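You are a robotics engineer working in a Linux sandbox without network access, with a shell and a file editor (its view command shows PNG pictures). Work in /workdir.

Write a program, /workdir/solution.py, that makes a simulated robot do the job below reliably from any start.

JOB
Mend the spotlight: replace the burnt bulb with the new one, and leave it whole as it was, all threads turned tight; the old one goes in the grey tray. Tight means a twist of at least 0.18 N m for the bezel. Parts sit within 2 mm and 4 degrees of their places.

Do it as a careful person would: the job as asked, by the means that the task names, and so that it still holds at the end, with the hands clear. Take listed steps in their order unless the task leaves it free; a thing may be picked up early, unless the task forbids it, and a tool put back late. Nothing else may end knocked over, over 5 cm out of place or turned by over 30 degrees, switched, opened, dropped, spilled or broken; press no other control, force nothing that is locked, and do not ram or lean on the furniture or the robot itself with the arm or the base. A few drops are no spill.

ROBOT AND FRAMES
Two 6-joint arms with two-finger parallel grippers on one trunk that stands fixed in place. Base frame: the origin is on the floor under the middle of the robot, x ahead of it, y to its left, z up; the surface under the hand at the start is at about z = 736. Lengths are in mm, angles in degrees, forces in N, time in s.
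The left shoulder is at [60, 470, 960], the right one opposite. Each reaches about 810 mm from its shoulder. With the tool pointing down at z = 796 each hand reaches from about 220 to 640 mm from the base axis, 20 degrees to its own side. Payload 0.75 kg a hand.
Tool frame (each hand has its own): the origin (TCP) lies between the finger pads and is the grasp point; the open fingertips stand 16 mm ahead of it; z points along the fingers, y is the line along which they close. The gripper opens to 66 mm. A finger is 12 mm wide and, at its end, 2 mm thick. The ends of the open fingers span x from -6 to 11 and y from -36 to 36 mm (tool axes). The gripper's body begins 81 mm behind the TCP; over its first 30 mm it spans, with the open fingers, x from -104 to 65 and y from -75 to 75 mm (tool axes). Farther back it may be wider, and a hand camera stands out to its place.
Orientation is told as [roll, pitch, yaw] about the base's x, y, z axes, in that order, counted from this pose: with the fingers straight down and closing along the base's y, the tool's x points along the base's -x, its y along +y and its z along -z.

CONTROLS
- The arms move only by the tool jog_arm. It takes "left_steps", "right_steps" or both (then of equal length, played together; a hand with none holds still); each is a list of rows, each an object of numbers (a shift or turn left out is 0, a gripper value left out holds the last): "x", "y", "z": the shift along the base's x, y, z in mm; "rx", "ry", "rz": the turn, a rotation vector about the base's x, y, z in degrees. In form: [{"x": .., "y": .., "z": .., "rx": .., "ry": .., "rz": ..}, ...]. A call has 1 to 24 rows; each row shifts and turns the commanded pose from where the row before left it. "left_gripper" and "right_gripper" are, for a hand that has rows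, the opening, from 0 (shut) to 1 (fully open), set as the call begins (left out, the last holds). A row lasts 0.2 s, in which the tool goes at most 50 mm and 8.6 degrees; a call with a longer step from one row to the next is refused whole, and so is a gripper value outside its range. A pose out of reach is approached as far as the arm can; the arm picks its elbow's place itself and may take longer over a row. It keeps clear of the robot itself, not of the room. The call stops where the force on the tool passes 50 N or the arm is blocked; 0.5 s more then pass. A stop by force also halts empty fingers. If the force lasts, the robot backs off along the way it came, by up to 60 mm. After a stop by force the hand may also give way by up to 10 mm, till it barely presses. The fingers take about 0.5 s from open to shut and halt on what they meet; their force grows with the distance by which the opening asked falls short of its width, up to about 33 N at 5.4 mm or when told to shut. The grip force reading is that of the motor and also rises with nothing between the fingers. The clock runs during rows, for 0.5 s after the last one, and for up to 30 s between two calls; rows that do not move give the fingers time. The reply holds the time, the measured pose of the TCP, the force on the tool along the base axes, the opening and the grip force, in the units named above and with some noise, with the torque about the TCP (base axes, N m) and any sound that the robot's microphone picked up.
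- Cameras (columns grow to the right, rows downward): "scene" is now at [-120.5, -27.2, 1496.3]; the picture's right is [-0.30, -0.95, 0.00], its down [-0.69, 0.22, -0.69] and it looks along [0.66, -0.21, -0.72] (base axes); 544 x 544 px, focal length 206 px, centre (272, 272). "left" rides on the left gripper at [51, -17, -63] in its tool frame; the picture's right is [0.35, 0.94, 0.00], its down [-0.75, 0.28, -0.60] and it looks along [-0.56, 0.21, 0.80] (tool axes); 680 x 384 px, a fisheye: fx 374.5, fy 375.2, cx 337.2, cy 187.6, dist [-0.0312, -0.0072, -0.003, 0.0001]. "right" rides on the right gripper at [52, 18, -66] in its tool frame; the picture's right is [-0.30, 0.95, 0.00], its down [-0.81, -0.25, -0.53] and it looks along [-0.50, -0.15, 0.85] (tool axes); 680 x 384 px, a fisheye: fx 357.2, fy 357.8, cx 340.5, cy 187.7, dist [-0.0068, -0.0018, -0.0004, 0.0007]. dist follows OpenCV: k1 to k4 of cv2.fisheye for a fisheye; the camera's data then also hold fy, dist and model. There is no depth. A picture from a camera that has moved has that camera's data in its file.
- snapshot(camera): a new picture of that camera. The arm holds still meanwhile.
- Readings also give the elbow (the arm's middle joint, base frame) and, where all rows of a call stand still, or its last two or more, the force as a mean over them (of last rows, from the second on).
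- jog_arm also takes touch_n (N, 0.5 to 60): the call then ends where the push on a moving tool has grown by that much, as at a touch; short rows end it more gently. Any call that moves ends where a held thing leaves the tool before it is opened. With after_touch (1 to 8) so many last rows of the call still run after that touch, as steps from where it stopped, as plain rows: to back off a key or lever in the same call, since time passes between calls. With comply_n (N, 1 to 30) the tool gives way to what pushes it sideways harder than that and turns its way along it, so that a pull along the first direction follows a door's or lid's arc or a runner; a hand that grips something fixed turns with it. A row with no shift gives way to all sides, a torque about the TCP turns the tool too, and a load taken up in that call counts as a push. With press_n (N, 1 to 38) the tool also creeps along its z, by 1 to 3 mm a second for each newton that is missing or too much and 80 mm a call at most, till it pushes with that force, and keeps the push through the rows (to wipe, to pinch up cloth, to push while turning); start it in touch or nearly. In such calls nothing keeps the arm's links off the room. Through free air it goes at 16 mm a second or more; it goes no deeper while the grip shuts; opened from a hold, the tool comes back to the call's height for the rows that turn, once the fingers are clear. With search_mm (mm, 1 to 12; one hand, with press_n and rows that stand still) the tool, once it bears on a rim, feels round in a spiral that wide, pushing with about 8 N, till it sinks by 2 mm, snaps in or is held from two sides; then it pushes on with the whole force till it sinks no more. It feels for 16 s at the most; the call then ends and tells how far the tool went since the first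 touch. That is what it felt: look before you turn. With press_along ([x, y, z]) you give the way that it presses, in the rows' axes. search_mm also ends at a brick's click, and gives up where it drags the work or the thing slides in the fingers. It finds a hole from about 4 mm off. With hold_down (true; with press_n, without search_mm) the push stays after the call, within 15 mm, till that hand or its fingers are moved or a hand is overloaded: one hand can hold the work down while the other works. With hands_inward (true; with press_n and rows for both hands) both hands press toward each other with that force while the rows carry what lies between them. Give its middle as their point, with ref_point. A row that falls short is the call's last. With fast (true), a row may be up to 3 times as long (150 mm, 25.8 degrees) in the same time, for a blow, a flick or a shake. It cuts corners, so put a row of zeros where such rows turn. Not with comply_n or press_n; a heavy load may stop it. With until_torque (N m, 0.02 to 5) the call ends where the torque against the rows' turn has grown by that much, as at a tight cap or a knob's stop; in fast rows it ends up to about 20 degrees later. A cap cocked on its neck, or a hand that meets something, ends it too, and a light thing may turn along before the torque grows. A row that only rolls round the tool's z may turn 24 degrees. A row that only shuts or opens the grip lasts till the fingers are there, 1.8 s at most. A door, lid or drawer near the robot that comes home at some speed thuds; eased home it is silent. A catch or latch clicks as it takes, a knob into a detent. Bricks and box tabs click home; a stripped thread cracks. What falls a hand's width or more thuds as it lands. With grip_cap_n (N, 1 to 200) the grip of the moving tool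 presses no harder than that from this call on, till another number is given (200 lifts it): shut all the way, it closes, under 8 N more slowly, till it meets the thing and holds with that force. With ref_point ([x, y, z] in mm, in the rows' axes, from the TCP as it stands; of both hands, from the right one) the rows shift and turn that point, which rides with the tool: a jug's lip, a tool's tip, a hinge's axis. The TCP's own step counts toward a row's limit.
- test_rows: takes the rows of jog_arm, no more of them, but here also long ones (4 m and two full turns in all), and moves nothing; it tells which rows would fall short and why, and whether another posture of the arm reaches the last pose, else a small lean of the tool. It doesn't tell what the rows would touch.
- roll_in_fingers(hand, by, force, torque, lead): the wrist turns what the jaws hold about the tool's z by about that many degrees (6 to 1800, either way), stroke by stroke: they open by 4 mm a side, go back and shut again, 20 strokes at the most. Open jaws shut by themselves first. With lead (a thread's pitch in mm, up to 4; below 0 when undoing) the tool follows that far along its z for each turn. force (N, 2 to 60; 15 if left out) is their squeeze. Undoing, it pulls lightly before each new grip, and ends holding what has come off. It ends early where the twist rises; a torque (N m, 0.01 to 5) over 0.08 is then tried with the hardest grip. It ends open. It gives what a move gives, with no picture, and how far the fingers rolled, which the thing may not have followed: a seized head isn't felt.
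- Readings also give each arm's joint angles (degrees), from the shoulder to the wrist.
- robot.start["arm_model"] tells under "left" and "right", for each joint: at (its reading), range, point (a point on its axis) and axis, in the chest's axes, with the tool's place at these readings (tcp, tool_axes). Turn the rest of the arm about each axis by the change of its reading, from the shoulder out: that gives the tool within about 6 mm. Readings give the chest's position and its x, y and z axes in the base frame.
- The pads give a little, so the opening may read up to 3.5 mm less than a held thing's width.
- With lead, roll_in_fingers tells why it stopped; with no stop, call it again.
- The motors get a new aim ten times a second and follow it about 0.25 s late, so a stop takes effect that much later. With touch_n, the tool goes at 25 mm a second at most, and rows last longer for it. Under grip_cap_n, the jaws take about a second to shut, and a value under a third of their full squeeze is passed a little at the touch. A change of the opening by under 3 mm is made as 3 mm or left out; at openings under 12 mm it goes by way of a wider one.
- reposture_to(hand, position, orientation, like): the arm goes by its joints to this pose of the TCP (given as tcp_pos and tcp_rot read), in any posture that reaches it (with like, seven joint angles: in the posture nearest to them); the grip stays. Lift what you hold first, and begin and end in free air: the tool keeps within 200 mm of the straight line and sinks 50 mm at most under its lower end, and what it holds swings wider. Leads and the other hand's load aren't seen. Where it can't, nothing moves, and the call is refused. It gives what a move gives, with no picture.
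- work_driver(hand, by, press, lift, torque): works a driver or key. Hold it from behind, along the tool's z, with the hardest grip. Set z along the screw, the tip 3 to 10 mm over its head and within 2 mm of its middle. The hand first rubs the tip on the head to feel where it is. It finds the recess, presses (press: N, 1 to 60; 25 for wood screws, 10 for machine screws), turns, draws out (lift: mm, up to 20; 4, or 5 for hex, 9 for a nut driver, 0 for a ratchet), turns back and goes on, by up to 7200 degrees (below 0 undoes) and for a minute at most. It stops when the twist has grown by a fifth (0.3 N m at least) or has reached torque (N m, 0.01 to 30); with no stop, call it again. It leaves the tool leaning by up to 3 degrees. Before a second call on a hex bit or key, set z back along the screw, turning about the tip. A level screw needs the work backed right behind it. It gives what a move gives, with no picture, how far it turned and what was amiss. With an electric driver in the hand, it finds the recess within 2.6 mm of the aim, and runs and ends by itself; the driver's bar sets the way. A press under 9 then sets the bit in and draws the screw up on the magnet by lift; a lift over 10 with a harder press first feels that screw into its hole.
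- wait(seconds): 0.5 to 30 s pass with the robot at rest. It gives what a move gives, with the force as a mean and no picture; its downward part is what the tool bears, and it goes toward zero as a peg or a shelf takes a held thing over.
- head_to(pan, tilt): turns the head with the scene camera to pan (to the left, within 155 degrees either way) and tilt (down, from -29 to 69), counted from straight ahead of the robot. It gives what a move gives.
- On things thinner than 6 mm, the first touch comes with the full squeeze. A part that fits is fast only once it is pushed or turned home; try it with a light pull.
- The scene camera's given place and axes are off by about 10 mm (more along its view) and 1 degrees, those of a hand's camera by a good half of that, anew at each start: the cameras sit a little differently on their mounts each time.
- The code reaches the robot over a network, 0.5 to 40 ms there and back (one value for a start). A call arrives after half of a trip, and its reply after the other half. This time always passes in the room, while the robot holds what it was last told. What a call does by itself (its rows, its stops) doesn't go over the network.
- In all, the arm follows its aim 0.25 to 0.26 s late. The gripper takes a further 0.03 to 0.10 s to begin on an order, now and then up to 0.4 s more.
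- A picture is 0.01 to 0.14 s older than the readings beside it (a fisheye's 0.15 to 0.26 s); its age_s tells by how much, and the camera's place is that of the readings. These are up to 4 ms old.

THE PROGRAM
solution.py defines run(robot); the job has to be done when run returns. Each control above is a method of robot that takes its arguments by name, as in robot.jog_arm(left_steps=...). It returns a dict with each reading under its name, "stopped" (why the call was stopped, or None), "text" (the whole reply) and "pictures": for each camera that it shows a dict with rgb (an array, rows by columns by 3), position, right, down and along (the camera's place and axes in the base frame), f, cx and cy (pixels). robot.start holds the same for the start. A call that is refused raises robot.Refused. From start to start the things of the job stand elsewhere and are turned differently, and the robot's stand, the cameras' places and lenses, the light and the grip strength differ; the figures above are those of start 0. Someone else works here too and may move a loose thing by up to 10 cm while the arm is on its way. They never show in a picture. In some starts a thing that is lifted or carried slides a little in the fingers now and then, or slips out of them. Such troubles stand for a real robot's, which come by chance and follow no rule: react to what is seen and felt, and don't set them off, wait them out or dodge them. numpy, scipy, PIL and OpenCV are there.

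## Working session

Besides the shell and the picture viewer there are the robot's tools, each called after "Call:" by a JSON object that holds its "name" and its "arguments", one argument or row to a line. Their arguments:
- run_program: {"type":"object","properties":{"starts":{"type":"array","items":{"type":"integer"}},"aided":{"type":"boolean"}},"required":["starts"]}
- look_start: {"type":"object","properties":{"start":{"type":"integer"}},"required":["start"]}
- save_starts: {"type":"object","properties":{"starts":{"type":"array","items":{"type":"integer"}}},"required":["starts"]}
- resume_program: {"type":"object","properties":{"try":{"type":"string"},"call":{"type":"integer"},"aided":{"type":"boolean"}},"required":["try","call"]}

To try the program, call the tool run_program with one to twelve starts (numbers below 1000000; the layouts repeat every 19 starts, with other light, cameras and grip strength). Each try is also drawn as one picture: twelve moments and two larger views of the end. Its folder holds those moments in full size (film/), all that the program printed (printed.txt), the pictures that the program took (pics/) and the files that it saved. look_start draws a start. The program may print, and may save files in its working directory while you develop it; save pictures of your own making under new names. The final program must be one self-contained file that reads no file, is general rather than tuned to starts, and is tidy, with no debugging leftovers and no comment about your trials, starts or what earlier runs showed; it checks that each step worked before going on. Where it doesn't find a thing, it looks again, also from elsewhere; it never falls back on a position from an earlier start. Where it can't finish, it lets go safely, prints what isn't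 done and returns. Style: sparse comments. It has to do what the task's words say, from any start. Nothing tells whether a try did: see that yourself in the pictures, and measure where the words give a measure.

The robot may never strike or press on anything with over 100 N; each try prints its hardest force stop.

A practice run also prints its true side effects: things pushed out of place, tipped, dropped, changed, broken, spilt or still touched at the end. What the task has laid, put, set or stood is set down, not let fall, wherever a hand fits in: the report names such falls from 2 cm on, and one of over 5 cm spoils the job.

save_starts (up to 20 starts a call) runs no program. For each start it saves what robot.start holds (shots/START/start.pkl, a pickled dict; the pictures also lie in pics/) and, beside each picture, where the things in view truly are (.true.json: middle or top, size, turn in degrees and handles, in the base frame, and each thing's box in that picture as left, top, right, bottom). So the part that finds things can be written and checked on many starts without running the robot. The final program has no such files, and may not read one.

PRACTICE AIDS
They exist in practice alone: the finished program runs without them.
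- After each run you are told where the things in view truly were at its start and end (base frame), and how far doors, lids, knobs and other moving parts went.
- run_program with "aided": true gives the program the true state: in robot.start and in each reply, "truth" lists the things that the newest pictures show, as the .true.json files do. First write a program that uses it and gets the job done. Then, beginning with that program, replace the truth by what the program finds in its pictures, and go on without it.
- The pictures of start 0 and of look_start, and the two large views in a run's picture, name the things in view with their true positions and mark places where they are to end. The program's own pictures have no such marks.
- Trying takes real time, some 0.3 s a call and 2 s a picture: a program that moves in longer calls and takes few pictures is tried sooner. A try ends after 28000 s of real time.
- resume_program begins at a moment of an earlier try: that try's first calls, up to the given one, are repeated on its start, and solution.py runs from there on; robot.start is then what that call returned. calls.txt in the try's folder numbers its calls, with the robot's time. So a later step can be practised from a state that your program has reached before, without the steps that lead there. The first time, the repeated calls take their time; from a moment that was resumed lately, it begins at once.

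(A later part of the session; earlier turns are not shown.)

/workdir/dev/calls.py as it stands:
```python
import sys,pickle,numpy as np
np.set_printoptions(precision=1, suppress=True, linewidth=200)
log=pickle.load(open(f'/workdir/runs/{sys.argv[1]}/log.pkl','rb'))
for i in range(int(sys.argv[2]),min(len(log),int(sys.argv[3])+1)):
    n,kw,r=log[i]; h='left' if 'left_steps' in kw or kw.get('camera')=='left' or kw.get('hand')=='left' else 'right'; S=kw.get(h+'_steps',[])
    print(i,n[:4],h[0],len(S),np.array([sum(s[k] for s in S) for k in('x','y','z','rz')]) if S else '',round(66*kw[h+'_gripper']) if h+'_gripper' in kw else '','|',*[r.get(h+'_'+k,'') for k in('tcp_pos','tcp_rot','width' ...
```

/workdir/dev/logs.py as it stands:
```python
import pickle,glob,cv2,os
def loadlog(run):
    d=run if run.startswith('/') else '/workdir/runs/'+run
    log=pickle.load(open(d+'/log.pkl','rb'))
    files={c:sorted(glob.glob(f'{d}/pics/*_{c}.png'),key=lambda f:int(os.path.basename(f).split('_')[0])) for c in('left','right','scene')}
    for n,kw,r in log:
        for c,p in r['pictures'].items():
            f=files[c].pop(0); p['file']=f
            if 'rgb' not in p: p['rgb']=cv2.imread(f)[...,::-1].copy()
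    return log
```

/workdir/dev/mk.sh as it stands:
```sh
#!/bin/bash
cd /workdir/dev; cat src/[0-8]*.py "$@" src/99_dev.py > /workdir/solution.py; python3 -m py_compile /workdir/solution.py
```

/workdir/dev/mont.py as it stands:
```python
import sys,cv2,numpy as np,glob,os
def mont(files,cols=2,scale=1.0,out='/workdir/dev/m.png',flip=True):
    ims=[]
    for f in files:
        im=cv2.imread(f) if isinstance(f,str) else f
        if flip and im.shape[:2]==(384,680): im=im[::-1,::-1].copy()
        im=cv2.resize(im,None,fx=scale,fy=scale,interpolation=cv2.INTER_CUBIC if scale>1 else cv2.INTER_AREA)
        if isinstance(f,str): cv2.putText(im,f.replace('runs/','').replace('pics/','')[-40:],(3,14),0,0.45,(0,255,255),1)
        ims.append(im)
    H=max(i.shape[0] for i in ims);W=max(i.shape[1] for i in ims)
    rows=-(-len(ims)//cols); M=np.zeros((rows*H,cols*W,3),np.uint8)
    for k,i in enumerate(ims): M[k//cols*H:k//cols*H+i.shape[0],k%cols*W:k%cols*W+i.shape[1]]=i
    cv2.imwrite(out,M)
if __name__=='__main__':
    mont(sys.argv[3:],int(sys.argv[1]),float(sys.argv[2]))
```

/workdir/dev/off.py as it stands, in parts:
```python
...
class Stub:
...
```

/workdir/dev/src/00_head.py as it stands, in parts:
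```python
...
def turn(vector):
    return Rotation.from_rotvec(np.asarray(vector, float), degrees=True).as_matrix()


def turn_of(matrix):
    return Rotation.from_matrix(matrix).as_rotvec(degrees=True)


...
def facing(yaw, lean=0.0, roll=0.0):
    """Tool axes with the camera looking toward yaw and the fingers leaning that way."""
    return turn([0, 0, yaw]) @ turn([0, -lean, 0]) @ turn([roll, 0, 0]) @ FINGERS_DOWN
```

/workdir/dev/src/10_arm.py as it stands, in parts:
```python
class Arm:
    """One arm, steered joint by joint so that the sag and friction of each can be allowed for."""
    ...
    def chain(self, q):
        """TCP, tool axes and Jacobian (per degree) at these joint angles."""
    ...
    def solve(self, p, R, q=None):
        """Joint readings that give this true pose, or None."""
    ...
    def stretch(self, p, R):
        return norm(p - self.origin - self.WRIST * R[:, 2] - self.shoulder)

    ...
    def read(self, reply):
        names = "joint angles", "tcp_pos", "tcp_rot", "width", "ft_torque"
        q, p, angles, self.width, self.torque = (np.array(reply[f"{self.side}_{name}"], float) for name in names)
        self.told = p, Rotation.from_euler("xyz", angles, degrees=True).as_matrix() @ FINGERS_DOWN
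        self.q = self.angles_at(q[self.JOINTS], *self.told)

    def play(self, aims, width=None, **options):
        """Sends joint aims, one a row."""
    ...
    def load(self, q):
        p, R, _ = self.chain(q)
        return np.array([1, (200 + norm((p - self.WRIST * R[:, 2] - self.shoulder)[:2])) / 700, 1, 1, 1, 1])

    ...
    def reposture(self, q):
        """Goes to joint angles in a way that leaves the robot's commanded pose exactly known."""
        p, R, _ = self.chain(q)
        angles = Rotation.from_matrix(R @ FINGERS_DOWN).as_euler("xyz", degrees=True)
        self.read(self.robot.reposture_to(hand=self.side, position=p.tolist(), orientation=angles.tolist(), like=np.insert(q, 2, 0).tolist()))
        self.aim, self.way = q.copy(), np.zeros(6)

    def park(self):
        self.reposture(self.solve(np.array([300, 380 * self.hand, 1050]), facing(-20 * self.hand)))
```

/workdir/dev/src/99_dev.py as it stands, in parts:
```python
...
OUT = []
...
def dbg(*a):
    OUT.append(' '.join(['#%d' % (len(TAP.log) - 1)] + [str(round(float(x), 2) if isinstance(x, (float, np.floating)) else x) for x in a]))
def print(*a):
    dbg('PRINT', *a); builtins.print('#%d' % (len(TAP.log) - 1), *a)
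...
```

```bash
cd /workdir/dev && cut -c1-200 ../runs/019_start13/dbg.txt | grep -v "^ *[~^]" | tail -95
```

```text
#221 undone [481.6 -55.9 826.5]  w 50.5 Tz -0.05
#229 confirm bezel [481.5 -54.4 772. ] d [ 0.5  0.2 -0.3] tilt 0.0 m 0.82 err [ 0.4 -0.6 -0.4] tt 0 
#229 heights [0.7 1.1 1.8 2.1 2.7 3.4 3.8 4.3 5.  5.2 5.5 6.5 6.9 6.9 7. ] [ 0.4 -0.6  1.5]
#232 confirm scrap tray [ 463.2 -178.9  730.4] d [-0.  -0.6  0.4] tilt 0.0 m 0.60 err [-1.  -0.1 -0.3] tt 0 
#232 confirm new bulb [490.8  62.5 726.7] d [-6. -6. -2.] tilt 0.0 m 0.00 err [-4.3 -5.7 -2.5] tt 0 
#235 confirm new bulb [498.1  69.3 726.6] d [ 1.2  0.8 -2.1] tilt 0.0 m 0.77 err [ 2.9  1.1 -2.7] tt 0 
#235 plan bezel 2.27 ('right', 15, 45, array([370.3, -35.7, 729.6]))
#238 confirm bezel [481.5 -54.4 772. ] d [-0. -0.  0.] tilt 0.0 m 0.76 err [ 0.4 -0.6 -0.3] tt 0 
#243 shut [-0.2  1.4  0.1] [0.1 0.3 0. ] w 50.8 Tz 0.02
#245 confirm bezel [481.1 -53.3 772.5] d [0.4 0.3 0.5] tilt 0.0 m 0.76 err [ 0.  -0.5  0.1] tt 1 
#249 hold same bezel [368.6 -34.8 747.8] d [-0.   0.3  0.1] tilt 0.2 m 0.74 err [0.5 1.1 0.4] tt 1 
#249 hold free bezel [368.9 -35.1 747.8] d [ 0.3 -0.   0.1] tilt 0.6 m 0.81 err [0.7 1.  0.5] tt 1 
#251 seat [ 0.6 -0.1  0.8] [ 0.2 -0.2 -0.3] w 50.8 Tz 0.03
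#263 confirm bezel [371.2 -36.  730.4] d [ 0.9 -0.3  0.9] tilt 0.4 m 0.79 err [0.2 0.8 1.1] tt 0 
#266 confirm bezel [371.5 -35.9 730.1] d [ 0.4  0.1 -0.4] tilt 0.0 m 0.85 err [0.4 0.9 0.7] tt 0 
#266 confirm scrap tray [ 464.2 -178.9  728.4] d [ 1.   0.  -1.9] tilt 0.0 m 0.67 err [ 0.  -0.1 -2.2] tt 0 
#266 confirm new bulb [497.7  68.7 728.4] d [-0.4 -0.6  1.8] tilt 0.0 m 0.70 err [ 2.5  0.5 -0.9] tt 0 
#266 plan reflector 3.23 ('right', 15, 45, array([358.3,  54.3, 729.6]))
#269 confirm reflector [479.7 -54.5 784.3] d [-1.8 -0.1  1.1] tilt 0.0 m 0.45 err [-1.4 -0.7  2.4] tt 0 
#274 shut [-0.   0.4 -1. ] [ 0.1 -0.2  0.7] w 40.0 Tz 0.01
#276 confirm reflector [479.2 -54.2 783.5] d [-0.3  0.1 -0.8] tilt 0.0 m 0.42 err [-0.9 -0.4  1.5] tt 0 
#280 hold same reflector [355.5  54.6 748.6] d [-0.1  0.1  0.1] tilt 0.1 m 0.49 err [0.3 0.4 1.6] tt 0 
#280 hold free reflector [356.   55.  748.2] d [ 0.4  0.5 -0.3] tilt 0.6 m 0.52 err [0.8 0.7 1.2] tt 0 
#282 seat [0.9 1.4 1.8] [ 0.4 -0.3 -0.2] w 40.0 Tz -0.02
#294 confirm reflector [360.4  56.7 729.4] d [ 2.1  2.4 -0.1] tilt 0.4 m 0.53 err [ 1.2  1.5 -0.5] tt 0 
#297 confirm bezel [371.5 -35.9 730.2] d [-0.1  0.   0.2] tilt 0.0 m 0.85 err [0.4 0.9 0.9] tt 0 
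#297 confirm reflector [354.4  50.7 727.4] d [-6. -6. -2.] tilt 0.0 m 0.00 err [-4.7 -4.5 -2.5] tt 0 
#300 confirm reflector [359.1  55.6 731.9] d [-1.4 -1.1  2.5] tilt 0.0 m 0.58 err [-0.1  0.4  2. ] tt 0 
#300 confirm scrap tray [ 463.9 -179.   729.2] d [-0.3 -0.2  0.7] tilt 0.0 m 0.67 err [-0.2 -0.2 -1.5] tt 0 
#300 confirm new bulb [498.2  69.  728. ] d [ 0.5  0.3 -0.4] tilt 0.0 m 0.74 err [ 3.   0.8 -1.3] tt 0 
#300 plan burnt bulb 2.27 ('right', 15, 45, array([ 463.9, -179. ,  733.6]))
#303 confirm burnt bulb [479.9 -54.5 768.3] d [-1.6 -0.1  0. ] tilt 0.0 m 0.55 err [-0.2 -0.7  1. ] tt 0 
#308 shut [ 0.7  0.3 -0.6] [-0.1  0.3  0.1] w 21.1 Tz 0.03
#310 confirm burnt bulb [480.1 -54.6 768.1] d [ 0.   0.1 -0.2] tilt 0.0 m 0.50 err [-0.  -0.8  0.8] tt 0 
#314 hold same burnt bulb [ 463.3 -180.1  751.8] d [ 0.1 -0.2  0.1] tilt 0.3 m 0.67 err [-1.8 -0.3  0.5] tt 0 
#314 hold free burnt bulb [ 463.6 -180.   751.3] d [ 0.4 -0.  -0.4] tilt 0.4 m 0.68 err [-1.4 -0.2  0. ] tt 0 
#316 seat [1.4 1.8 0.7] [ 0.4 -0.3  0.2] w 21.1 Tz 0.07
#328 confirm burnt bulb [ 466.2 -176.7  734.2] d [2.3 2.3 0.6] tilt 0.2 m 0.78 err [-1.9  0.1 -0.1] tt 0 
#331 confirm bezel [371.7 -35.9 730.1] d [ 0.2 -0.1 -0.1] tilt 0.0 m 0.84 err [0.5 0.9 0.8] tt 0 
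#331 confirm reflector [353.1  49.6 729.9] d [-6. -6. -2.] tilt 0.0 m 0.00 err [-6.1 -5.6 -0. ] tt 0 
#334 confirm reflector [358.8  55.5 732.6] d [-0.3 -0.1  0.7] tilt 0.0 m 0.58 err [-0.3  0.3  2.7] tt 0 
#334 confirm burnt bulb [ 467.2 -176.9  732.7] d [ 1.  -0.2 -1.5] tilt 0.0 m 0.82 err [-0.9 -0.1 -1.5] tt 0 
#334 confirm scrap tray [ 463.6 -178.9  729.7] d [-0.3  0.2  0.5] tilt 0.0 m 0.68 err [-0.5 -0.1 -1. ] tt 0 
#334 confirm new bulb [497.9  68.8 728.2] d [-0.3 -0.3  0.3] tilt 0.0 m 0.75 err [ 2.7  0.6 -1. ] tt 0 
#334 plan new bulb 11.72 ('left', 29, -43, array([481.5, -54.4, 768.2]))
#344 neck [-0.7  0.2 -1.2] 0.58 true [-0.3 -0.4]
#347 confirm new bulb [496.8  68.  729.2] d [-1.  -0.7  1. ] tilt 0.0 m 0.76 err [ 1.7 -0.2 -0. ] tt 0 
#353 shut [-0.  -0.4 -0.5] [ 0.1  0.2 -0.5] w 21.1 Tz -0.05
#355 confirm new bulb [496.3  68.1 730. ] d [-0.3  0.3  0.8] tilt 0.0 m 0.59 err [ 1.2 -0.1  0.8] tt 0 
#359 hold same new bulb [479.1 -53.8 792.3] d [-0.4  0.  -0.1] tilt 0.4 m 0.45 err [ 0. -0.  0.] tt 0 
#359 hold free new bulb [478.8 -53.2 792.6] d [-0.7  0.7  0.2] tilt 1.0 m 0.55 err [-0.2  0.6  0.3] tt 0 
#362 hold same new bulb [480.  -54.7 789.3] d [-0.1 -0.3 -0. ] tilt 0.2 m 0.60 err [-0.1  0.1  0.1] tt 0 
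#362 hold free new bulb [480.2 -54.8 789. ] d [ 0.  -0.4 -0.3] tilt 0.7 m 0.61 err [ 0.2  0.  -0.2] tt 0 
#370 entry [0.6 0.  2. ] [-0.1  0.2  0.3] w 21.1 Tz 0.12
#371 seat [ 0.4 -0.9  5.8] [-0.2 -0.2 -0.1] w 21.1 Tz 0.21
#372 wiggle [ 1.2 -0.7  6.3] [-0.  -0.1 -0.3] w 21.1 Tz -0.15
#373 wiggle [ 1.  -0.4  5.9] [-0.3 -0.6 -0.3] w 21.1 Tz 0.18
#374 wiggle [ 0.7 -0.3  5.9] [-0.2 -0.5 -0.2] w 21.1 Tz -0.22
#375 wiggle [0.5 0.1 5.3] [-0.3 -0.5  0.1] w 21.1 Tz 0.14
#376 wiggle [ 0.6 -0.   5.4] [-0.2 -0.5  0.1] w 21.1 Tz -0.13
#377 wiggle [ 1.1 -0.4  5.5] [ 0.1 -0.3 -0.2] w 21.1 Tz -0.19
#378 wiggle [ 1.2 -0.8  5.8] [ 0.  -0.1 -0.3] w 21.1 Tz -0.15
#379 wiggle [ 1.1 -0.3  5.7] [-0.6 -0.1 -0. ] w 21.1 Tz 0.2
#380 wiggle [-0.5  1.7  2. ] [-0.2 -0.1  0.2] w 21.1 Tz 0.21
#381 wiggle [-0.8  0.1  0.9] [-0.1 -0.3 -0.3] w 21.1 Tz -0.14
#393 confirm new bulb [480.7 -54.5 767.3] d [-0.1 -0.3  0.3] tilt 0.1 m 0.67 err [-0.4  0.3  0. ] tt 0 
#396 confirm bezel [371.5 -36.4 728.8] d [-0.1 -0.5 -1.3] tilt 0.0 m 0.83 err [ 0.4  0.4 -0.5] tt 0 
#396 confirm reflector [352.8  49.5 730.6] d [-6. -6. -2.] tilt 0.0 m 0.00 err [-6.3 -5.7  0.7] tt 0 
#399 confirm reflector [359.5  57.5 730.8] d [ 0.7  2.1 -1.8] tilt 0.0 m 0.55 err [0.4 2.3 0.8] tt 0 
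#399 confirm burnt bulb [ 466.7 -175.5  733.5] d [-0.5  1.4  0.8] tilt 0.0 m 0.70 err [-1.4  1.3 -0.7] tt 0 
#399 confirm scrap tray [ 463.4 -177.7  729.9] d [-0.2  1.1  0.2] tilt 0.0 m 0.64 err [-0.7  1.1 -0.8] tt 0 
#399 plan reflector 5.66 ('right', 15, 60, array([480.8, -54.2, 782. ]))
#409 neck [ 0.1 -0.3 -0.1] 0.51 true [0.8 0.3]
#409 confirm new bulb [480.9 -55.  767.3] d [ 0.2 -0.5  0.1] tilt 0.0 m 0.71 err [-0.2 -0.2  0.1] tt 0 
#412 confirm reflector [359.7  56.4 730.8] d [ 0.2 -1.1  0. ] tilt 0.0 m 0.48 err [0.6 1.2 0.9] tt 0 
#417 shut [-0.4  0.1  0.3] [-0.2 -0.1 -0. ] w 40.0 Tz 0.08
#419 confirm reflector [359.8  56.9 730. ] d [ 0.4  0.3 -0.8] tilt 0.0 m 0.49 err [1.7 0.7 0. ] tt 0 
  [421 jog_arm] ['stopped in row 5 (right hand): the held thing left the tool; the commanded pose is now the measured one']
Traceback (most recent call last):
  File "solution.py", line 1316, in run
    try: _run(TAP)
  File "solution.py", line 1269, in run
    job.bring(job.reflector, job.seat_of)
  File "solution.py", line 1159, in bring
    self.place(goal)
  File "solution.py", line 1105, in place
    self.travel(goal.foot - R @ self.held.foot + (entry + 20) * UP, R)
  File "solution.py", line 1001, in travel
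    return arm.follow(joint_path(corners))
  File "solution.py", line 200, in follow
    self.play(aims + [aim] * rest, **options)
  File "solution.py", line 177, in play
    raise Stopped(f"the {self.side} arm stopped: {reply['stopped']}")
<run_path>.Stopped: the right arm stopped: stopped in row 5 (right hand): the held thing left the tool; the commanded pose is now the measured one
```

```bash
cd /workdir/dev && python3 calls.py 019_start13 415 421 reflector lens | cut -c1-420; python3 -c "
import pickle
log=pickle.load(open('/workdir/runs/019_start13/log.pkl','rb'))
print(log[-1][2]['text']); print([ (t['name'],t['centre'],t['tilt']) for t in log[-1][2]['truth']])
print(log[-1][2]['truth'][0])
for s in log[-1][1]['right_steps'][:7]: print({k:round(v,1) for k,v in s.items()})
log=pickle.load(open('/workdir/runs/019_start0/log.pkl','rb'))
print(log[-1][2]['text'])
"; ls ../runs/019_start13/film; tail -3 ../runs/019_start13/calls.txt | cut -c1-200
```

```text
415 jog_ r 7 [  1.8  -0.6 -18.7   0.3]  | [355.8, 63.4, 772.8] [2.0, -16.0, 58.9] 55.0 [2.0, 5.0, 4.4] -0.01  [('reflector', [356.0, 62.0, 747.0], 0), ('lens', [356.0, 63.0, 764.0], 0)]
416 jog_ r 1 [ 1.4  5.5 18.  -0.1]  | [355.6, 62.9, 772.7] [2.0, -15.8, 59.0] 55.0 [0.5, -0.6, -1.7] 0.06  [('reflector', [356.0, 62.0, 747.0], 0), ('lens', [356.0, 63.0, 764.0], 0)]
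417 jog_ r 3 [0. 0. 0. 0.] 0 | [355.6, 62.9, 772.7] [2.0, -15.8, 59.0] 40.0 [-0.2, -0.9, -0.5] 0.08  [('reflector', [355.0, 63.0, 747.0], 0), ('lens', [355.0, 63.0, 764.0], 0)]
418 jog_ r 1 [0. 0. 0. 0.]  | [355.6, 62.9, 772.7] [2.0, -15.8, 59.0] 40.0 [-0.6, -0.5, -0.4] 0.05  [('reflector', [355.0, 63.0, 747.0], 0), ('lens', [355.0, 63.0, 764.0], 0)]
419 snap r 0   |       [('reflector', [355.0, 63.0, 747.0], 0), ('lens', [355.0, 63.0, 764.0], 0)]
420 jog_ r 7 [ 2.1  2.1 35.7  0.3]  | [354.6, 63.3, 792.1] [2.3, -15.8, 59.3] 40.0 [1.2, 0.4, -9.1] -0.02  [('reflector', [354.0, 63.0, 766.0], 0), ('lens', [354.0, 63.0, 783.0], 0)]
421 jog_ r 14 [ 122.1 -116.7   56.   -16.2]  | [362.1, 60.7, 856.2] [2.2, -16.7, 58.7] 0.0 [6.8, 8.8, 2.4] 0.05 stopped in row 5 (right hand): the held thing left the tool; the commanded pose is now the measured one [('reflector', [355.0, 63.0, 747.0], 0), ('lens', [355.0, 64.0, 764.0], 0)]
t: 692.9
left_tcp_pos: [296.7, 386.7, 1045.3]
left_tcp_rot: [1.2, 2.1, -23.4]
left_ft_force: [-1.5, -0.4, 0.9]
left_ft_torque: [0.1, 0.02, 0.04]
left_width: 65.9
left_grasp_force: 0.1
left_joint angles: [20.5, -19.0, 0.0, 112.5, -1.4, 88.7, -2.8]
left_elbow: [21.1, 485.1, 1263.0]
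right_tcp_pos: [362.1, 60.7, 856.2]
right_tcp_rot: [2.2, -16.7, 58.7]
right_ft_force: [6.8, 8.8, 2.4]
right_ft_torque: [-0.3, 0.15, 0.05]
right_width: 0.0
right_grasp_force: 23.1
right_joint angles: [59.7, 47.6, 0.0, 56.1, 2.2, 59.6, -0.2]
right_elbow: [191.9, -243.9, 1118.0]
right joints allow a turn about the tool's z of: [170.0, -170.0]
chest position: [0.1, -0.2, 960.1]
chest axes: [[1.0, 0.0, 0.0], [0.0, 1.0, 0.0], [0.0, 0.0, 1.0]]
head pan, tilt: [0.0, 50.0]
stopped in row 5 (right hand): the held thing left the tool; the commanded pose is now the measured one
00_0s.png
01_19s.png
02_51s.png
03_83s.png
04_112s.png
05_160s.png
06_214s.png
07_278s.png
08_348s.png
09_437s.png
10_574s.png
11_693s.png
419 689.3 s snapshot
420 691.3 s jog_arm
421 692.9 s jog_armTraceback (most recent call last):
  File "<string>", line 4, in <module>
    print(log[-1][2]['text']); print([ (t['name'],t['centre'],t['tilt']) for t in log[-1][2]['truth']])
                                                  ~^^^^^^^^^^
KeyError: 'centre'
```

View /workdir/runs/019_start13/film.png

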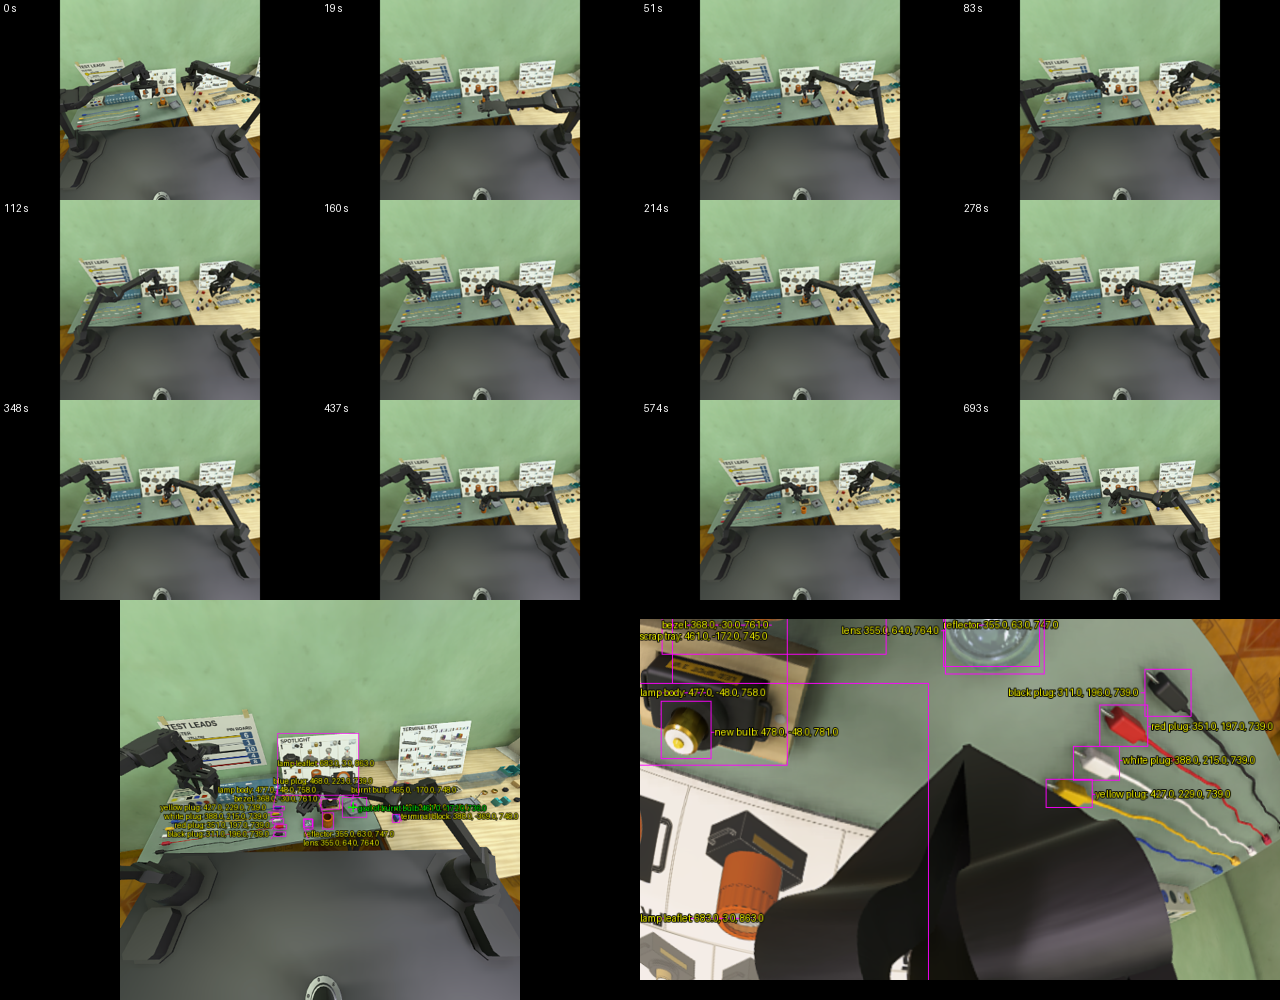

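```bash
cd /workdir/dev && cat > joints.py <<'E'
from off import *
def joint_log(run):
    log=pickle.load(open(f'/workdir/runs/{run}/log.pkl','rb')); A={h:Arm(Stub(log[0][2]),h) for h in('left','right')}; out=[]
    for i,(n,kw,r) in enumerate(log):
        if n=='reposture_to':
            a=A[kw['hand']]; a.aim=np.array(kw['like'])[a.JOINTS]; a.read(r)
        elif n=='jog_arm':
            h='left' if 'left_steps' in kw else 'right'; a=A[h]; p,R,_=a.chain(a.aim); aims=[a.aim]
            for s in kw[h+'_steps']:
                p=p+[s[k] for k in'xyz']; R=turn([s['r'+k] for k in'xyz'])@R; q=aims[-1].copy()
                for _ in range(6):
                    at,ax,J=a.chain(q); q+=np.linalg.solve(J,np.r_[p-at,turn_of(R@ax.T)])
                aims.append(q)
            q0=a.q.copy(); a.read(r); a.aim=aims[-1]
            out.append((i,h,np.array(aims),q0,a.q.copy(),a.load(a.q),kw.get(h+'_gripper'),r))
            if r['stopped']: a.aim=a.q.copy()
    return out
if __name__=='__main__':
    for i,h,aims,q0,q,load,g,r in joint_log(sys.argv[1]):
        if int(sys.argv[2])<=i<=int(sys.argv[3]) and (np.ptp(aims,axis=0).max()>1e-3 or g is not None):
            print(i,h[0],len(aims)-1,'' if g is None else 'G%d'%(66*g),'dq',(q-q0)[:5],'lead',((aims[-1]-q)/load)[:5],'J2 range',np.array([(aims[:,1]-q[1]).min(),(aims[:,1]-q[1]).max()])/load[1],r[h+'_tcp_pos'][2])
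E
python3 joints.py 019_start0 78 157
```

```text
Traceback (most recent call last):
  File "/workdir/dev/joints.py", line 19, in <module>
    for i,h,aims,q0,q,load,g,r in joint_log(sys.argv[1]):
                                  ~~~~~~~~~^^^^^^^^^^^^^
  File "/workdir/dev/joints.py", line 3, in joint_log
    log=pickle.load(open(f'/workdir/runs/{run}/log.pkl','rb')); A={h:Arm(Stub(log[0][2]),h) for h in('left','right')}; out=[]
                                                                     ~~~^^^^^^^^^^^^^^^^^^^
  File "/workdir/dev/src/10_arm.py", line 25, in __init__
    place, axes = Picture(robot.start["pictures"][side]).told
                  ~~~~~~~^^^^^^^^^^^^^^^^^^^^^^^^^^^^^^^
  File "/workdir/dev/src/20_cam.py", line 23, in __init__
    self.rgb, self.arm = np.ascontiguousarray(data["rgb"], np.uint8), arm
                                              ~~~~^^^^^^^
KeyError: 'rgb'
```

```bash
cd /workdir/dev && cat logs.py; sed -i "s|log=pickle.load(open(f'/workdir/runs/{run}/log.pkl','rb')); A=|log=pickle.load(open(f'/workdir/runs/{run}/log.pkl','rb')); [p.update(rgb=np.zeros((8,8,3))) for p in log[0][2]['pictures'].values()]; A=|" joints.py; python3 joints.py 019_start0 78 157
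```

```text
import pickle,glob,cv2,os
def loadlog(run):
    d=run if run.startswith('/') else '/workdir/runs/'+run
    log=pickle.load(open(d+'/log.pkl','rb'))
    files={c:sorted(glob.glob(f'{d}/pics/*_{c}.png'),key=lambda f:int(os.path.basename(f).split('_')[0])) for c in('left','right','scene')}
    for n,kw,r in log:
        for c,p in r['pictures'].items():
            f=files[c].pop(0); p['file']=f
            if 'rgb' not in p: p['rgb']=cv2.imread(f)[...,::-1].copy()
    return log
78 l 24  dq [ 15.83  41.04 -54.63   1.5   13.28] lead [ 0.21 -0.48 -0.48  0.18 -0.3 ] J2 range [-44.44  -0.48] 1064.7
79 l 16  dq [  5.08  26.59 -10.07   0.59 -17.25] lead [-0.04 -0.52  0.48  0.02 -0.47] J2 range [-24.75  -0.52] 874.8
82 l 3  dq [-0.32  0.51  0.34 -0.25 -0.62] lead [-0.11 -0.64  0.55 -0.27 -0.59] J2 range [-0.99 -0.64] 867.8
83 l 7  dq [ 0.1   0.97  3.51  0.01 -4.71] lead [ 0.08 -0.33  0.04  0.19 -0.32] J2 range [-1.53 -0.33] 840.1
86 l 1  dq [-0.01  0.   -0.01 -0.15 -0.  ] lead [-0.02 -1.45 -0.13  0.08 -0.2 ] J2 range [-1.45 -0.33] 840.1
87 l 3 G0 dq [ 0.04 -0.21  0.42 -0.11 -0.39] lead [-0.06 -1.26 -0.55  0.19  0.19] J2 range [-1.26 -1.26] 840.0
88 l 24  dq [-0.08  0.29 -0.64  0.28  0.39] lead [-0.1  -0.69  0.12 -0.06 -0.3 ] J2 range [-1.52 -0.69] 840.5
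89 l 20  dq [-0.02 -0.75  1.27  0.06 -0.96] lead [-0.07 -2.06 -0.35 -0.09  0.09] J2 range [-2.06 -0.  ] 841.4
90 l 1  dq [-0.01 -0.01  0.01 -0.    0.01] lead [-0.02 -1.45 -0.15 -0.07 -0.2 ] J2 range [-2.06 -1.45] 841.4
91 l 3 G66 dq [ 0.01 -0.   -0.09 -0.15  0.2 ] lead [-0.03 -1.44 -0.05  0.08 -0.4 ] J2 range [-1.44 -1.44] 841.9
92 l 24  dq [ 0.03  1.1  -1.05 -0.37  0.69] lead [ 0.09 -0.68  0.    0.17 -0.23] J2 range [-2.45 -0.68] 836.4
95 l 3  dq [ 0.05  0.01 -0.51  0.5   0.67] lead [ 0.04 -0.7  -0.95  0.21  0.23] J2 range [-0.7 -0.7] 838.9
96 l 3  dq [-0.01 -0.03 -0.4  -0.17  0.16] lead [ 0.05 -0.67 -0.85  0.    0.16] J2 range [-0.67 -0.67] 841.2
97 l 1  dq [-0.    0.02 -0.06 -0.01 -0.  ] lead [-0.03 -1.53 -0.29  0.11 -0.11] J2 range [-1.53 -0.69] 841.3
98 l 3 G0 dq [-0.01  0.01 -0.01  0.01 -0.01] lead [-0.01 -1.53 -0.28  0.1  -0.11] J2 range [-1.53 -1.53] 841.3
99 l 24  dq [-0.16  0.26 -0.62  0.35  0.51] lead [-0.01 -0.76 -0.2  -0.07 -0.34] J2 range [-1.77 -0.76] 841.9
100 l 20  dq [ 0.02 -0.84  1.51  0.01 -1.27] lead [-0.04 -1.99 -0.75 -0.06  0.38] J2 range [-1.99  0.  ] 842.4
101 l 1  dq [0. 0. 0. 0. 0.] lead [-0.03 -1.51 -0.35  0.11 -0.12] J2 range [-1.99 -1.51] 842.4
102 l 3 G66 dq [0. 0. 0. 0. 0.] lead [-0.03 -1.51 -0.35  0.11 -0.12] J2 range [-1.51 -1.51] 842.4
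103 l 24  dq [ 0.15  0.42 -0.36 -0.32  0.15] lead [ 0.06 -0.63  0.03  0.08 -0.16] J2 range [-1.89 -0.63] 840.1
106 l 1  dq [ 0.   -0.02  0.03 -0.   -0.11] lead [-0.04 -1.5  -0.39  0.12  0.04] J2 range [-1.5  -0.61] 840.1
107 l 3 G0 dq [-0.   -0.07  0.25 -0.   -0.2 ] lead [-0.04 -1.44 -0.64  0.12  0.24] J2 range [-1.44 -1.44] 839.5
108 l 24  dq [-0.2   0.08 -0.23  0.37  0.26] lead [ 0.02 -0.61 -0.58 -0.1  -0.08] J2 range [-1.51 -0.61] 840.0
109 l 20  dq [-0.02 -0.72  1.23  0.02 -0.88] lead [ 0.04 -1.93 -0.85 -0.09  0.3 ] J2 range [-1.93  0.05] 840.8
110 l 1  dq [ 0.03 -0.09  0.17 -0.05 -0.15] lead [-0.06 -1.44 -0.53  0.17  0.08] J2 range [-1.85 -1.44] 840.8
111 l 3 G66 dq [-0.   -0.1   0.43 -0.   -0.39] lead [-0.06 -1.34 -0.96  0.17  0.46] J2 range [-1.34 -1.34] 839.6
112 l 24  dq [ 0.11  0.92 -2.14 -0.23  1.78] lead [ 0.12 -0.52 -0.11 -0.01 -0.14] J2 range [-2.18 -0.52] 841.5
115 l 1  dq [-0.   -0.01  0.02 -0.01 -0.08] lead [-0.03 -1.51 -0.41  0.12  0.03] J2 range [-1.51 -0.52] 841.4
116 l 3 G0 dq [-0.01  0.01 -0.03 -0.    0.05] lead [-0.02 -1.52 -0.39  0.13 -0.01] J2 range [-1.52 -1.52] 841.4
117 l 24  dq [-0.16  0.14 -0.39  0.39  0.39] lead [-0.01 -0.67 -0.44 -0.12 -0.2 ] J2 range [-1.65 -0.67] 842.0
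118 l 20  dq [ 0.06 -0.51  0.96  0.01 -0.65] lead [-0.07 -2.18 -0.49 -0.1  -0.02] J2 range [-2.18 -0.2 ] 842.1
119 l 1  dq [ 0.   -0.2   0.38  0.01 -0.31] lead [-0.03 -1.34 -0.77  0.11  0.26] J2 range [-2.   -1.34] 842.1
120 l 3 G66 dq [0. 0. 0. 0. 0.] lead [-0.03 -1.34 -0.77  0.11  0.26] J2 range [-1.34 -1.34] 842.1
121 l 24  dq [ 0.16  0.41 -0.66 -0.51  0.44] lead [ 0.11 -0.67 -0.08  0.09 -0.02] J2 range [-1.71 -0.67] 841.4
124 l 1  dq [-0.   -0.01  0.01  0.01 -0.09] lead [-0.03 -1.53 -0.42  0.12  0.09] J2 range [-1.53 -0.67] 841.3
125 l 3 G0 dq [ 0.   -0.08  0.21 -0.02 -0.15] lead [-0.03 -1.46 -0.62  0.14  0.24] J2 range [-1.46 -1.46] 841.0
126 l 24  dq [-0.15  0.16 -0.44  0.4   0.36] lead [-0.02 -0.71 -0.39 -0.12 -0.15] J2 range [-1.61 -0.71] 841.7
127 l 20  dq [ 0.01 -0.79  1.45 -0.07 -1.09] lead [-0.03 -1.95 -0.95 -0.01  0.53] J2 range [-1.95  0.  ] 842.0
128 l 1  dq [ 0.    0.02 -0.04 -0.    0.04] lead [-0.03 -1.55 -0.37  0.13 -0.04] J2 range [-1.97 -1.55] 842.0
129 l 3 G66 dq [ 0.   -0.01  0.03  0.01 -0.15] lead [-0.03 -1.54 -0.4   0.12  0.11] J2 range [-1.54 -1.54] 842.0
130 l 24  dq [ 0.12  0.44 -0.81 -0.4   1.12] lead [ 0.09 -0.5  -0.64  0.19  0.18] J2 range [-1.94 -0.5 ] 841.8
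133 l 3  dq [ 0.07 -0.02 -0.71 -0.02  0.48] lead [ 0.02 -0.48 -0.89  0.44  0.19] J2 range [-0.48 -0.48] 845.6
134 l 1  dq [-0.03 -0.03 -0.1   0.18  0.08] lead [-0.   -1.49 -0.61  0.02  0.02] J2 range [-1.49 -0.45] 846.4
135 l 3 G0 dq [-0.    0.01 -0.08  0.    0.13] lead [-0.   -1.5  -0.53  0.01 -0.12] J2 range [-1.5 -1.5] 846.7
136 l 24  dq [-0.18  0.15 -0.32  0.28  0.28] lead [ 0.   -0.68 -0.61  0.07 -0.04] J2 range [-1.64 -0.68] 846.9
137 l 20  dq [-0.02 -0.28  0.43  0.03 -0.3 ] lead [ 0.03 -2.4  -0.55  0.08 -0.02] J2 range [-2.4  -0.43] 847.4
138 l 1  dq [-0.   -0.07  0.12 -0.   -0.08] lead [-0.03 -1.46 -0.83  0.2   0.18] J2 range [-2.34 -1.46] 847.4
139 l 3 G66 dq [0. 0. 0. 0. 0.] lead [-0.03 -1.46 -0.83  0.2   0.18] J2 range [-1.46 -1.46] 847.4
140 l 24  dq [ 0.24  0.23  0.44 -0.5  -0.73] lead [ 0.03 -0.52 -1.07  0.27  0.67] J2 range [-1.67 -0.52] 842.8
143 l 3  dq [-0.   -0.05 -0.22  0.02  0.73] lead [ 0.03 -0.47 -1.68  0.25  0.73] J2 range [-0.47 -0.47] 844.5
144 l 3  dq [ 0.01  0.01 -0.08 -0.03 -0.4 ] lead [ 0.02 -0.52 -1.87  0.28  1.13] J2 range [-0.52 -0.48] 844.8
145 l 1  dq [-0.02  0.01 -0.21  0.08  0.06] lead [-0.02 -1.52 -1.14  0.15  0.57] J2 range [-1.52 -0.52] 845.8
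146 l 3 G0 dq [ 0.01 -0.    0.01  0.02  0.04] lead [-0.02 -1.52 -1.15  0.13  0.53] J2 range [-1.52 -1.52] 845.8
147 l 24  dq [-0.14  0.3  -1.11  0.14  1.13] lead [-0.03 -0.8  -0.61  0.23 -0.36] J2 range [-1.79 -0.8 ] 848.6
148 l 20  dq [-0.15 -0.22  0.71  0.15 -0.46] lead [ 0.12 -2.58 -0.52  0.11 -0.16] J2 range [-2.58 -0.61] 847.1
149 l 1  dq [-0.08 -0.01  0.03  0.25  0.03] lead [ 0.04 -1.5  -1.37 -0.01  0.6 ] J2 range [-2.57 -1.5 ] 847.1
150 l 3 G66 dq [ 0.02 -0.02 -0.58  0.05  0.72] lead [ 0.02 -1.48 -0.79 -0.07 -0.12] J2 range [-1.48 -1.48] 850.3
151 l 24  dq [ 0.29  0.04  0.23 -0.59 -0.66] lead [ 0.08 -0.52 -0.57  0.23  0.22] J2 range [-1.52 -0.52] 848.7
154 l 1  dq [-0.01 -0.01 -0.08  0.01  0.31] lead [-0.03 -1.5  -1.11  0.24  0.23] J2 range [-1.5  -0.51] 849.2
155 l 3 G0 dq [-0.    0.   -0.06 -0.01  0.01] lead [-0.03 -1.51 -1.05  0.25  0.22] J2 range [-1.51 -1.51] 849.5
156 l 24  dq [-0.11  0.13 -0.96  0.41  0.41] lead [-0.06 -0.65 -0.71 -0.04  0.33] J2 range [-1.63 -0.65] 853.2
157 l 20  dq [ 0.57 -1.07  1.06  0.52 -0.08] lead [-0.64 -1.65 -0.78 -0.52  0.02] J2 range [-1.65  0.33] 858.4
```

```bash
cd /workdir/dev && cat > t10.py <<'E'
from joints import *
for run in ('019_start0','019_start4','019_start13'):
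    L=joint_log(run); log=pickle.load(open(f'/workdir/runs/{run}/log.pkl','rb')); [p.update(rgb=np.zeros((8,8,3))) for p in log[0][2]['pictures'].values()]
    h=L[-1][1]; a=Arm(Stub(log[0][2]),h); L=[l for l in L if l[1]==h and l[0]>77]
    T=[];D=[];Js=[];LD=[]
    for i,h,aims,q0,q,load,g,r in L:
        p,R,J=a.chain(q); Jr=np.vstack([np.degrees(J[:3])/1000,J[3:]])
        T.append(Jr.T@np.r_[r[h+'_ft_force'],r[h+'_ft_torque']]); D.append(aims[-1]-q); Js.append(J); LD.append(load)
    T,D,Js,LD=map(np.array,(T,D,Js,LD))
    res=np.zeros_like(D)
    for j in range(6):
        X=np.c_[D[:,j],np.ones(len(D)),LD[:,1]]; c=np.linalg.lstsq(X,T[:,j],rcond=None)[0]
        X2=np.c_[T[:,j],np.ones(len(D)),LD[:,1]]; c2=np.linalg.lstsq(X2,D[:,j],rcond=None)[0]
        res[:,j]=X2@c2-D[:,j]
        print(run,h,j,'K %.2f..%.2f Nm/deg'%(c[0],1/c2[0]),c2[1:],'res sd %.2f'%res[:,j].std(),'ac',np.array([np.corrcoef(res[k:,j],res[:-k,j])[0,1] for k in(1,2,3,5,10)]))
E
python3 t10.py
```

```text
019_start0 left 0 K -0.48..-29.18 Nm/deg [ 1.61 -1.48] res sd 0.09 ac [ 0.31 -0.06 -0.08 -0.23  0.01]
019_start0 left 1 K -0.78..-20.20 Nm/deg [ 4.98 -5.74] res sd 0.59 ac [ 0.1   0.   -0.06 -0.27  0.32]
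019_start0 left 2 K -2.34..-29.64 Nm/deg [ 1.48 -1.87] res sd 0.43 ac [0.64 0.47 0.32 0.31 0.45]
019_start0 left 3 K -0.19..-6.33 Nm/deg [ 0.67 -0.54] res sd 0.14 ac [ 0.34 -0.13 -0.13 -0.13  0.06]
019_start0 left 4 K -0.34..-204.00 Nm/deg [-2.24  2.1 ] res sd 0.31 ac [0.48 0.44 0.28 0.2  0.37]
019_start0 left 5 K 0.00..2.66 Nm/deg [-0.95  0.88] res sd 1.40 ac [ 0.27  0.03 -0.02 -0.25  0.03]
019_start4 right 0 K -1.29..-8.40 Nm/deg [-0.01 -0.01] res sd 0.12 ac [0.51 0.18 0.16 0.18 0.2 ]
019_start4 right 1 K -1.22..-6.11 Nm/deg [ 1.56 -2.63] res sd 0.75 ac [ 0.44  0.06 -0.04 -0.05  0.06]
019_start4 right 2 K -3.01..-19.59 Nm/deg [ 1.59 -2.2 ] res sd 0.43 ac [0.71 0.53 0.33 0.1  0.48]
019_start4 right 3 K 0.02..19.99 Nm/deg [-0.2   0.31] res sd 0.23 ac [0.61 0.4  0.32 0.25 0.27]
019_start4 right 4 K -0.52..-53.31 Nm/deg [-1.7   1.83] res sd 0.43 ac [0.69 0.49 0.27 0.05 0.37]
019_start4 right 5 K -0.14..-0.24 Nm/deg [0.24 0.27] res sd 0.38 ac [0.69 0.52 0.51 0.45 0.44]
019_start13 right 0 K -0.05..-16.47 Nm/deg [ 2.   -1.77] res sd 1.03 ac [0.23 0.08 0.08 0.16 0.16]
019_start13 right 1 K -0.45..-13.37 Nm/deg [-5.69  4.27] res sd 0.94 ac [ 0.37 -0.19  0.01 -0.07 -0.27]
019_start13 right 2 K -2.89..-15.14 Nm/deg [ 1.6  -1.92] res sd 0.54 ac [0.35 0.18 0.1  0.05 0.12]
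019_start13 right 3 K -0.09..-6.52 Nm/deg [-0.03 -0.06] res sd 0.23 ac [ 0.34  0.   -0.19 -0.24  0.04]
019_start13 right 4 K 1.28..43.42 Nm/deg [-0.8   0.88] res sd 0.37 ac [0.53 0.34 0.22 0.19 0.16]
019_start13 right 5 K -0.06..-0.32 Nm/deg [ 1.61 -1.37] res sd 0.31 ac [ 0.48  0.13 -0.03 -0.09  0.18]
```

```bash
cd /workdir/dev && cat > x_noise.py <<'E'


def run(robot):
    arm = Arm(robot, "left"); Arm(robot, "right").park()
    q = arm.solve(np.array([490, 96, 900.]), facing(-40)); dbg(q, arm.stretch(np.array([490, 96, 900.]), facing(-40)))
    arm.reposture(q)
    def series(tag, n, f):
        out = []
        for i in range(n):
            f(i); out.append(arm.q - arm.aim)
        out = np.array(out)
        for j in (0, 2, 4): OUT.append(f"{tag} J{j} " + " ".join("%.2f" % v for v in out[:, j]))
    series("zero1", 60, lambda i: arm.play([arm.aim]))
    series("zero24", 20, lambda i: arm.play([arm.aim] * 24))
    arm.reposture(q)
    d = np.array([0.5, -0.3, 1.0, 0.5, -1, 0.5])
    series("step", 25, lambda i: arm.play([q - d, q, q + d, q + d]))
    series("repost", 12, lambda i: (arm.reposture(q - d), arm.reposture(q + d)))
    series("repost small", 12, lambda i: arm.reposture(q + d * (1 + 0.1 * (i + 1))))
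    series("zero1", 10, lambda i: arm.play([arm.aim]))
E
./mk.sh x_noise.py
```

```text
(no output)
```

Call:
{"name": "run_program", "arguments": {
  "starts": [0]
}}

```text
start 0: the program ran to its end; ended at 224 s after 154 calls; force stops 0; side effects: none; picture: runs/020_start0/film.png
truly, at the start (base frame, mm): new bulb middle [372.0, 52.0, 750.0], turned -159.0 degrees; reflector middle [479.0, 91.0, 813.0], turned -76.0 degrees; lens middle [479.0, 91.0, 834.0], turned -76.0 degrees; bezel middle [479.0, 91.0, 811.0], turned -76.0 degrees; grey tray top [508.0, -63.0, 740.0], turned -92.0 degrees; lamp body middle [479.0, 91.0, 766.0], turned -76.0 degrees; red plug middle [332.0, 324.0, 743.0], turned -76.0 degrees; black plug middle [292.0, 319.0, 743.0], turned -76.0 degrees; white plug middle [368.0, 345.0, 743.0], turned -76.0 degrees; yellow plug middle [406.0, 361.0, 743.0], turned -76.0 degrees; blue plug middle [447.0, 359.0, 743.0], turned -76.0 degrees; lamp leaflet middle [642.0, 138.0, 860.0], turned -80.0 degrees; terminal block middle [415.0, -238.0, 754.0], turned -76.0 degrees; scrap tray middle [508.0, -63.0, 748.0], turned -92.0 degrees; terminal block middle [440.0, -277.0, 754.0], turned -58.0 degrees; terminal block middle [539.0, -192.0, 754.0], turned -98.0 degrees
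truly, at the end (base frame, mm): new bulb middle [372.0, 52.0, 750.0], turned -159.0 degrees; reflector middle [479.0, 91.0, 813.0], turned -76.0 degrees; lens middle [479.0, 91.0, 834.0], turned -76.0 degrees; bezel middle [479.0, 91.0, 811.0], turned -76.0 degrees; grey tray top [508.0, -63.0, 740.0], turned -92.0 degrees; lamp body middle [479.0, 91.0, 766.0], turned -76.0 degrees; lamp leaflet middle [642.0, 138.0, 860.0], turned -80.0 degrees; scrap tray middle [508.0, -63.0, 748.0], turned -92.0 degrees; blue plug middle [447.0, 359.0, 743.0], turned -76.0 degrees; red plug middle [332.0, 324.0, 743.0], turned -76.0 degrees; white plug middle [368.0, 345.0, 743.0], turned -76.0 degrees; terminal block middle [539.0, -192.0, 754.0], turned -98.0 degrees; terminal block middle [411.0, -342.0, 754.0], turned -54.0 degrees; yellow plug middle [406.0, 361.0, 743.0], turned -76.0 degrees; terminal block middle [410.0, -424.0, 754.0], turned -38.0 degrees; black plug middle [292.0, 319.0, 743.0], turned -76.0 degrees
cpu 1 real 93 []
```

```bash
cd /workdir/dev && cat ../runs/020_start0/dbg.txt | cut -c1-420; sed -n '2,4p;106,112p;132,136p' ../runs/020_start0/calls.txt
```

```text
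#1 [41.  50.8 40.  -0.  89.3  0.9] 586.78
zero1 J0 0.11 0.11 0.11 0.11 0.11 0.11 0.11 0.11 0.11 0.11 0.11 0.11 0.11 0.11 0.11 0.11 0.11 0.11 0.11 0.11 0.11 0.11 0.11 0.11 0.11 0.11 0.11 0.11 0.11 0.11 0.11 0.11 0.11 0.11 0.11 0.11 0.11 0.11 0.11 0.11 0.11 0.11 0.12 0.12 0.12 0.12 0.12 0.12 0.12 0.12 0.12 0.12 0.12 0.12 0.12 0.12 0.12 0.12 0.12 0.12
zero1 J2 0.77 0.77 0.77 0.77 0.77 0.77 0.77 0.77 0.77 0.77 0.77 0.77 0.77 0.77 0.77 0.77 0.77 0.77 0.77 0.77 0.77 0.77 0.77 0.77 0.77 0.77 0.77 0.77 0.77 0.77 0.77 0.77 0.77 0.77 0.77 0.77 0.77 0.72 0.72 0.72 0.72 0.72 0.71 0.71 0.71 0.71 0.71 0.71 0.71 0.71 0.71 0.71 0.71 0.71 0.71 0.71 0.71 0.71 0.71 0.71
zero1 J4 -0.10 -0.10 -0.10 -0.10 -0.10 -0.10 -0.10 -0.10 -0.10 -0.10 -0.10 -0.10 -0.10 -0.10 -0.10 -0.10 -0.10 -0.10 -0.10 -0.10 -0.10 -0.10 -0.10 -0.10 -0.10 -0.10 -0.10 -0.10 -0.10 -0.10 -0.10 -0.10 -0.10 -0.10 -0.10 -0.10 -0.10 -0.06 -0.06 -0.06 -0.06 -0.06 -0.07 -0.07 -0.07 -0.07 -0.07 -0.07 -0.07 -0.07 -0.07 -0.07 -0.07 -0.07 -0.07 -0.07 -0.07 -0.07 -0.07 -0.07
zero24 J0 0.12 0.11 0.11 0.11 0.11 0.11 0.11 0.11 0.11 0.11 0.11 0.11 0.11 0.11 0.11 0.11 0.11 0.11 0.11 0.11
zero24 J2 0.71 0.70 0.71 0.71 0.71 0.71 0.71 0.71 0.71 0.71 0.71 0.71 0.71 0.71 0.71 0.71 0.71 0.68 0.68 0.68
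zero24 J4 -0.07 -0.08 -0.10 -0.10 -0.10 -0.10 -0.10 -0.09 -0.09 -0.09 -0.09 -0.09 -0.09 -0.09 -0.09 -0.09 -0.09 -0.10 -0.10 -0.10
step J0 -0.07 -0.05 -0.01 -0.05 0.02 -0.08 -0.12 -0.11 -0.08 -0.19 -0.11 0.09 -0.09 -0.07 0.02 0.03 -0.00 -0.09 -0.01 -0.01 -0.04 0.05 0.13 -0.05 0.22
step J2 0.23 0.38 0.08 -0.40 0.90 -0.27 -0.63 -0.38 0.58 0.41 0.31 -0.12 0.32 0.47 -0.51 -0.01 -0.34 -0.38 0.79 0.80 0.13 1.04 1.01 -0.01 0.71
step J4 -0.11 -0.17 0.19 0.65 -0.20 0.40 0.61 0.64 0.01 0.11 0.03 0.52 0.24 0.30 0.69 0.33 0.59 0.86 0.02 -0.09 0.57 -0.24 0.05 0.62 0.26
repost J0 -0.07 -0.06 -0.20 -0.15 -0.11 -0.11 -0.13 -0.14 -0.20 -0.11 -0.16 -0.11
repost J2 0.28 -0.30 -0.38 0.18 0.10 -0.25 0.31 -0.55 -0.65 -0.14 -0.38 -0.61
repost J4 -0.03 0.49 0.43 -0.06 0.14 0.36 -0.08 0.59 0.69 0.27 0.45 0.70
repost small J0 -0.15 -0.11 -0.17 -0.13 -0.14 -0.16 -0.14 -0.14 -0.12 -0.12 -0.16 -0.21
repost small J2 -0.59 -0.07 0.14 0.03 -0.10 -0.22 -0.27 -0.37 -0.45 -0.56 -0.62 -0.22
repost small J4 0.65 0.25 0.05 0.14 0.21 0.30 0.36 0.46 0.52 0.57 0.60 0.42
zero1 J0 -0.15 -0.15 -0.15 -0.15 -0.15 -0.15 -0.15 -0.15 -0.15 -0.15
zero1 J2 -0.23 -0.23 -0.23 -0.23 -0.23 -0.23 -0.23 -0.23 -0.23 -0.23
zero1 J4 0.41 0.41 0.41 0.41 0.41 0.41 0.41 0.41 0.41 0.41
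2 3.4 s reposture_to
3 4.1 s jog_arm
4 4.8 s jog_arm
106 186.3 s jog_arm
107 187.7 s jog_arm
108 189.0 s jog_arm
109 189.8 s reposture_to
110 190.6 s reposture_to
111 191.3 s reposture_to
112 192.1 s reposture_to
132 207.7 s reposture_to
133 208.4 s reposture_to
134 209.2 s reposture_to
135 209.9 s reposture_to
136 210.7 s reposture_to
```

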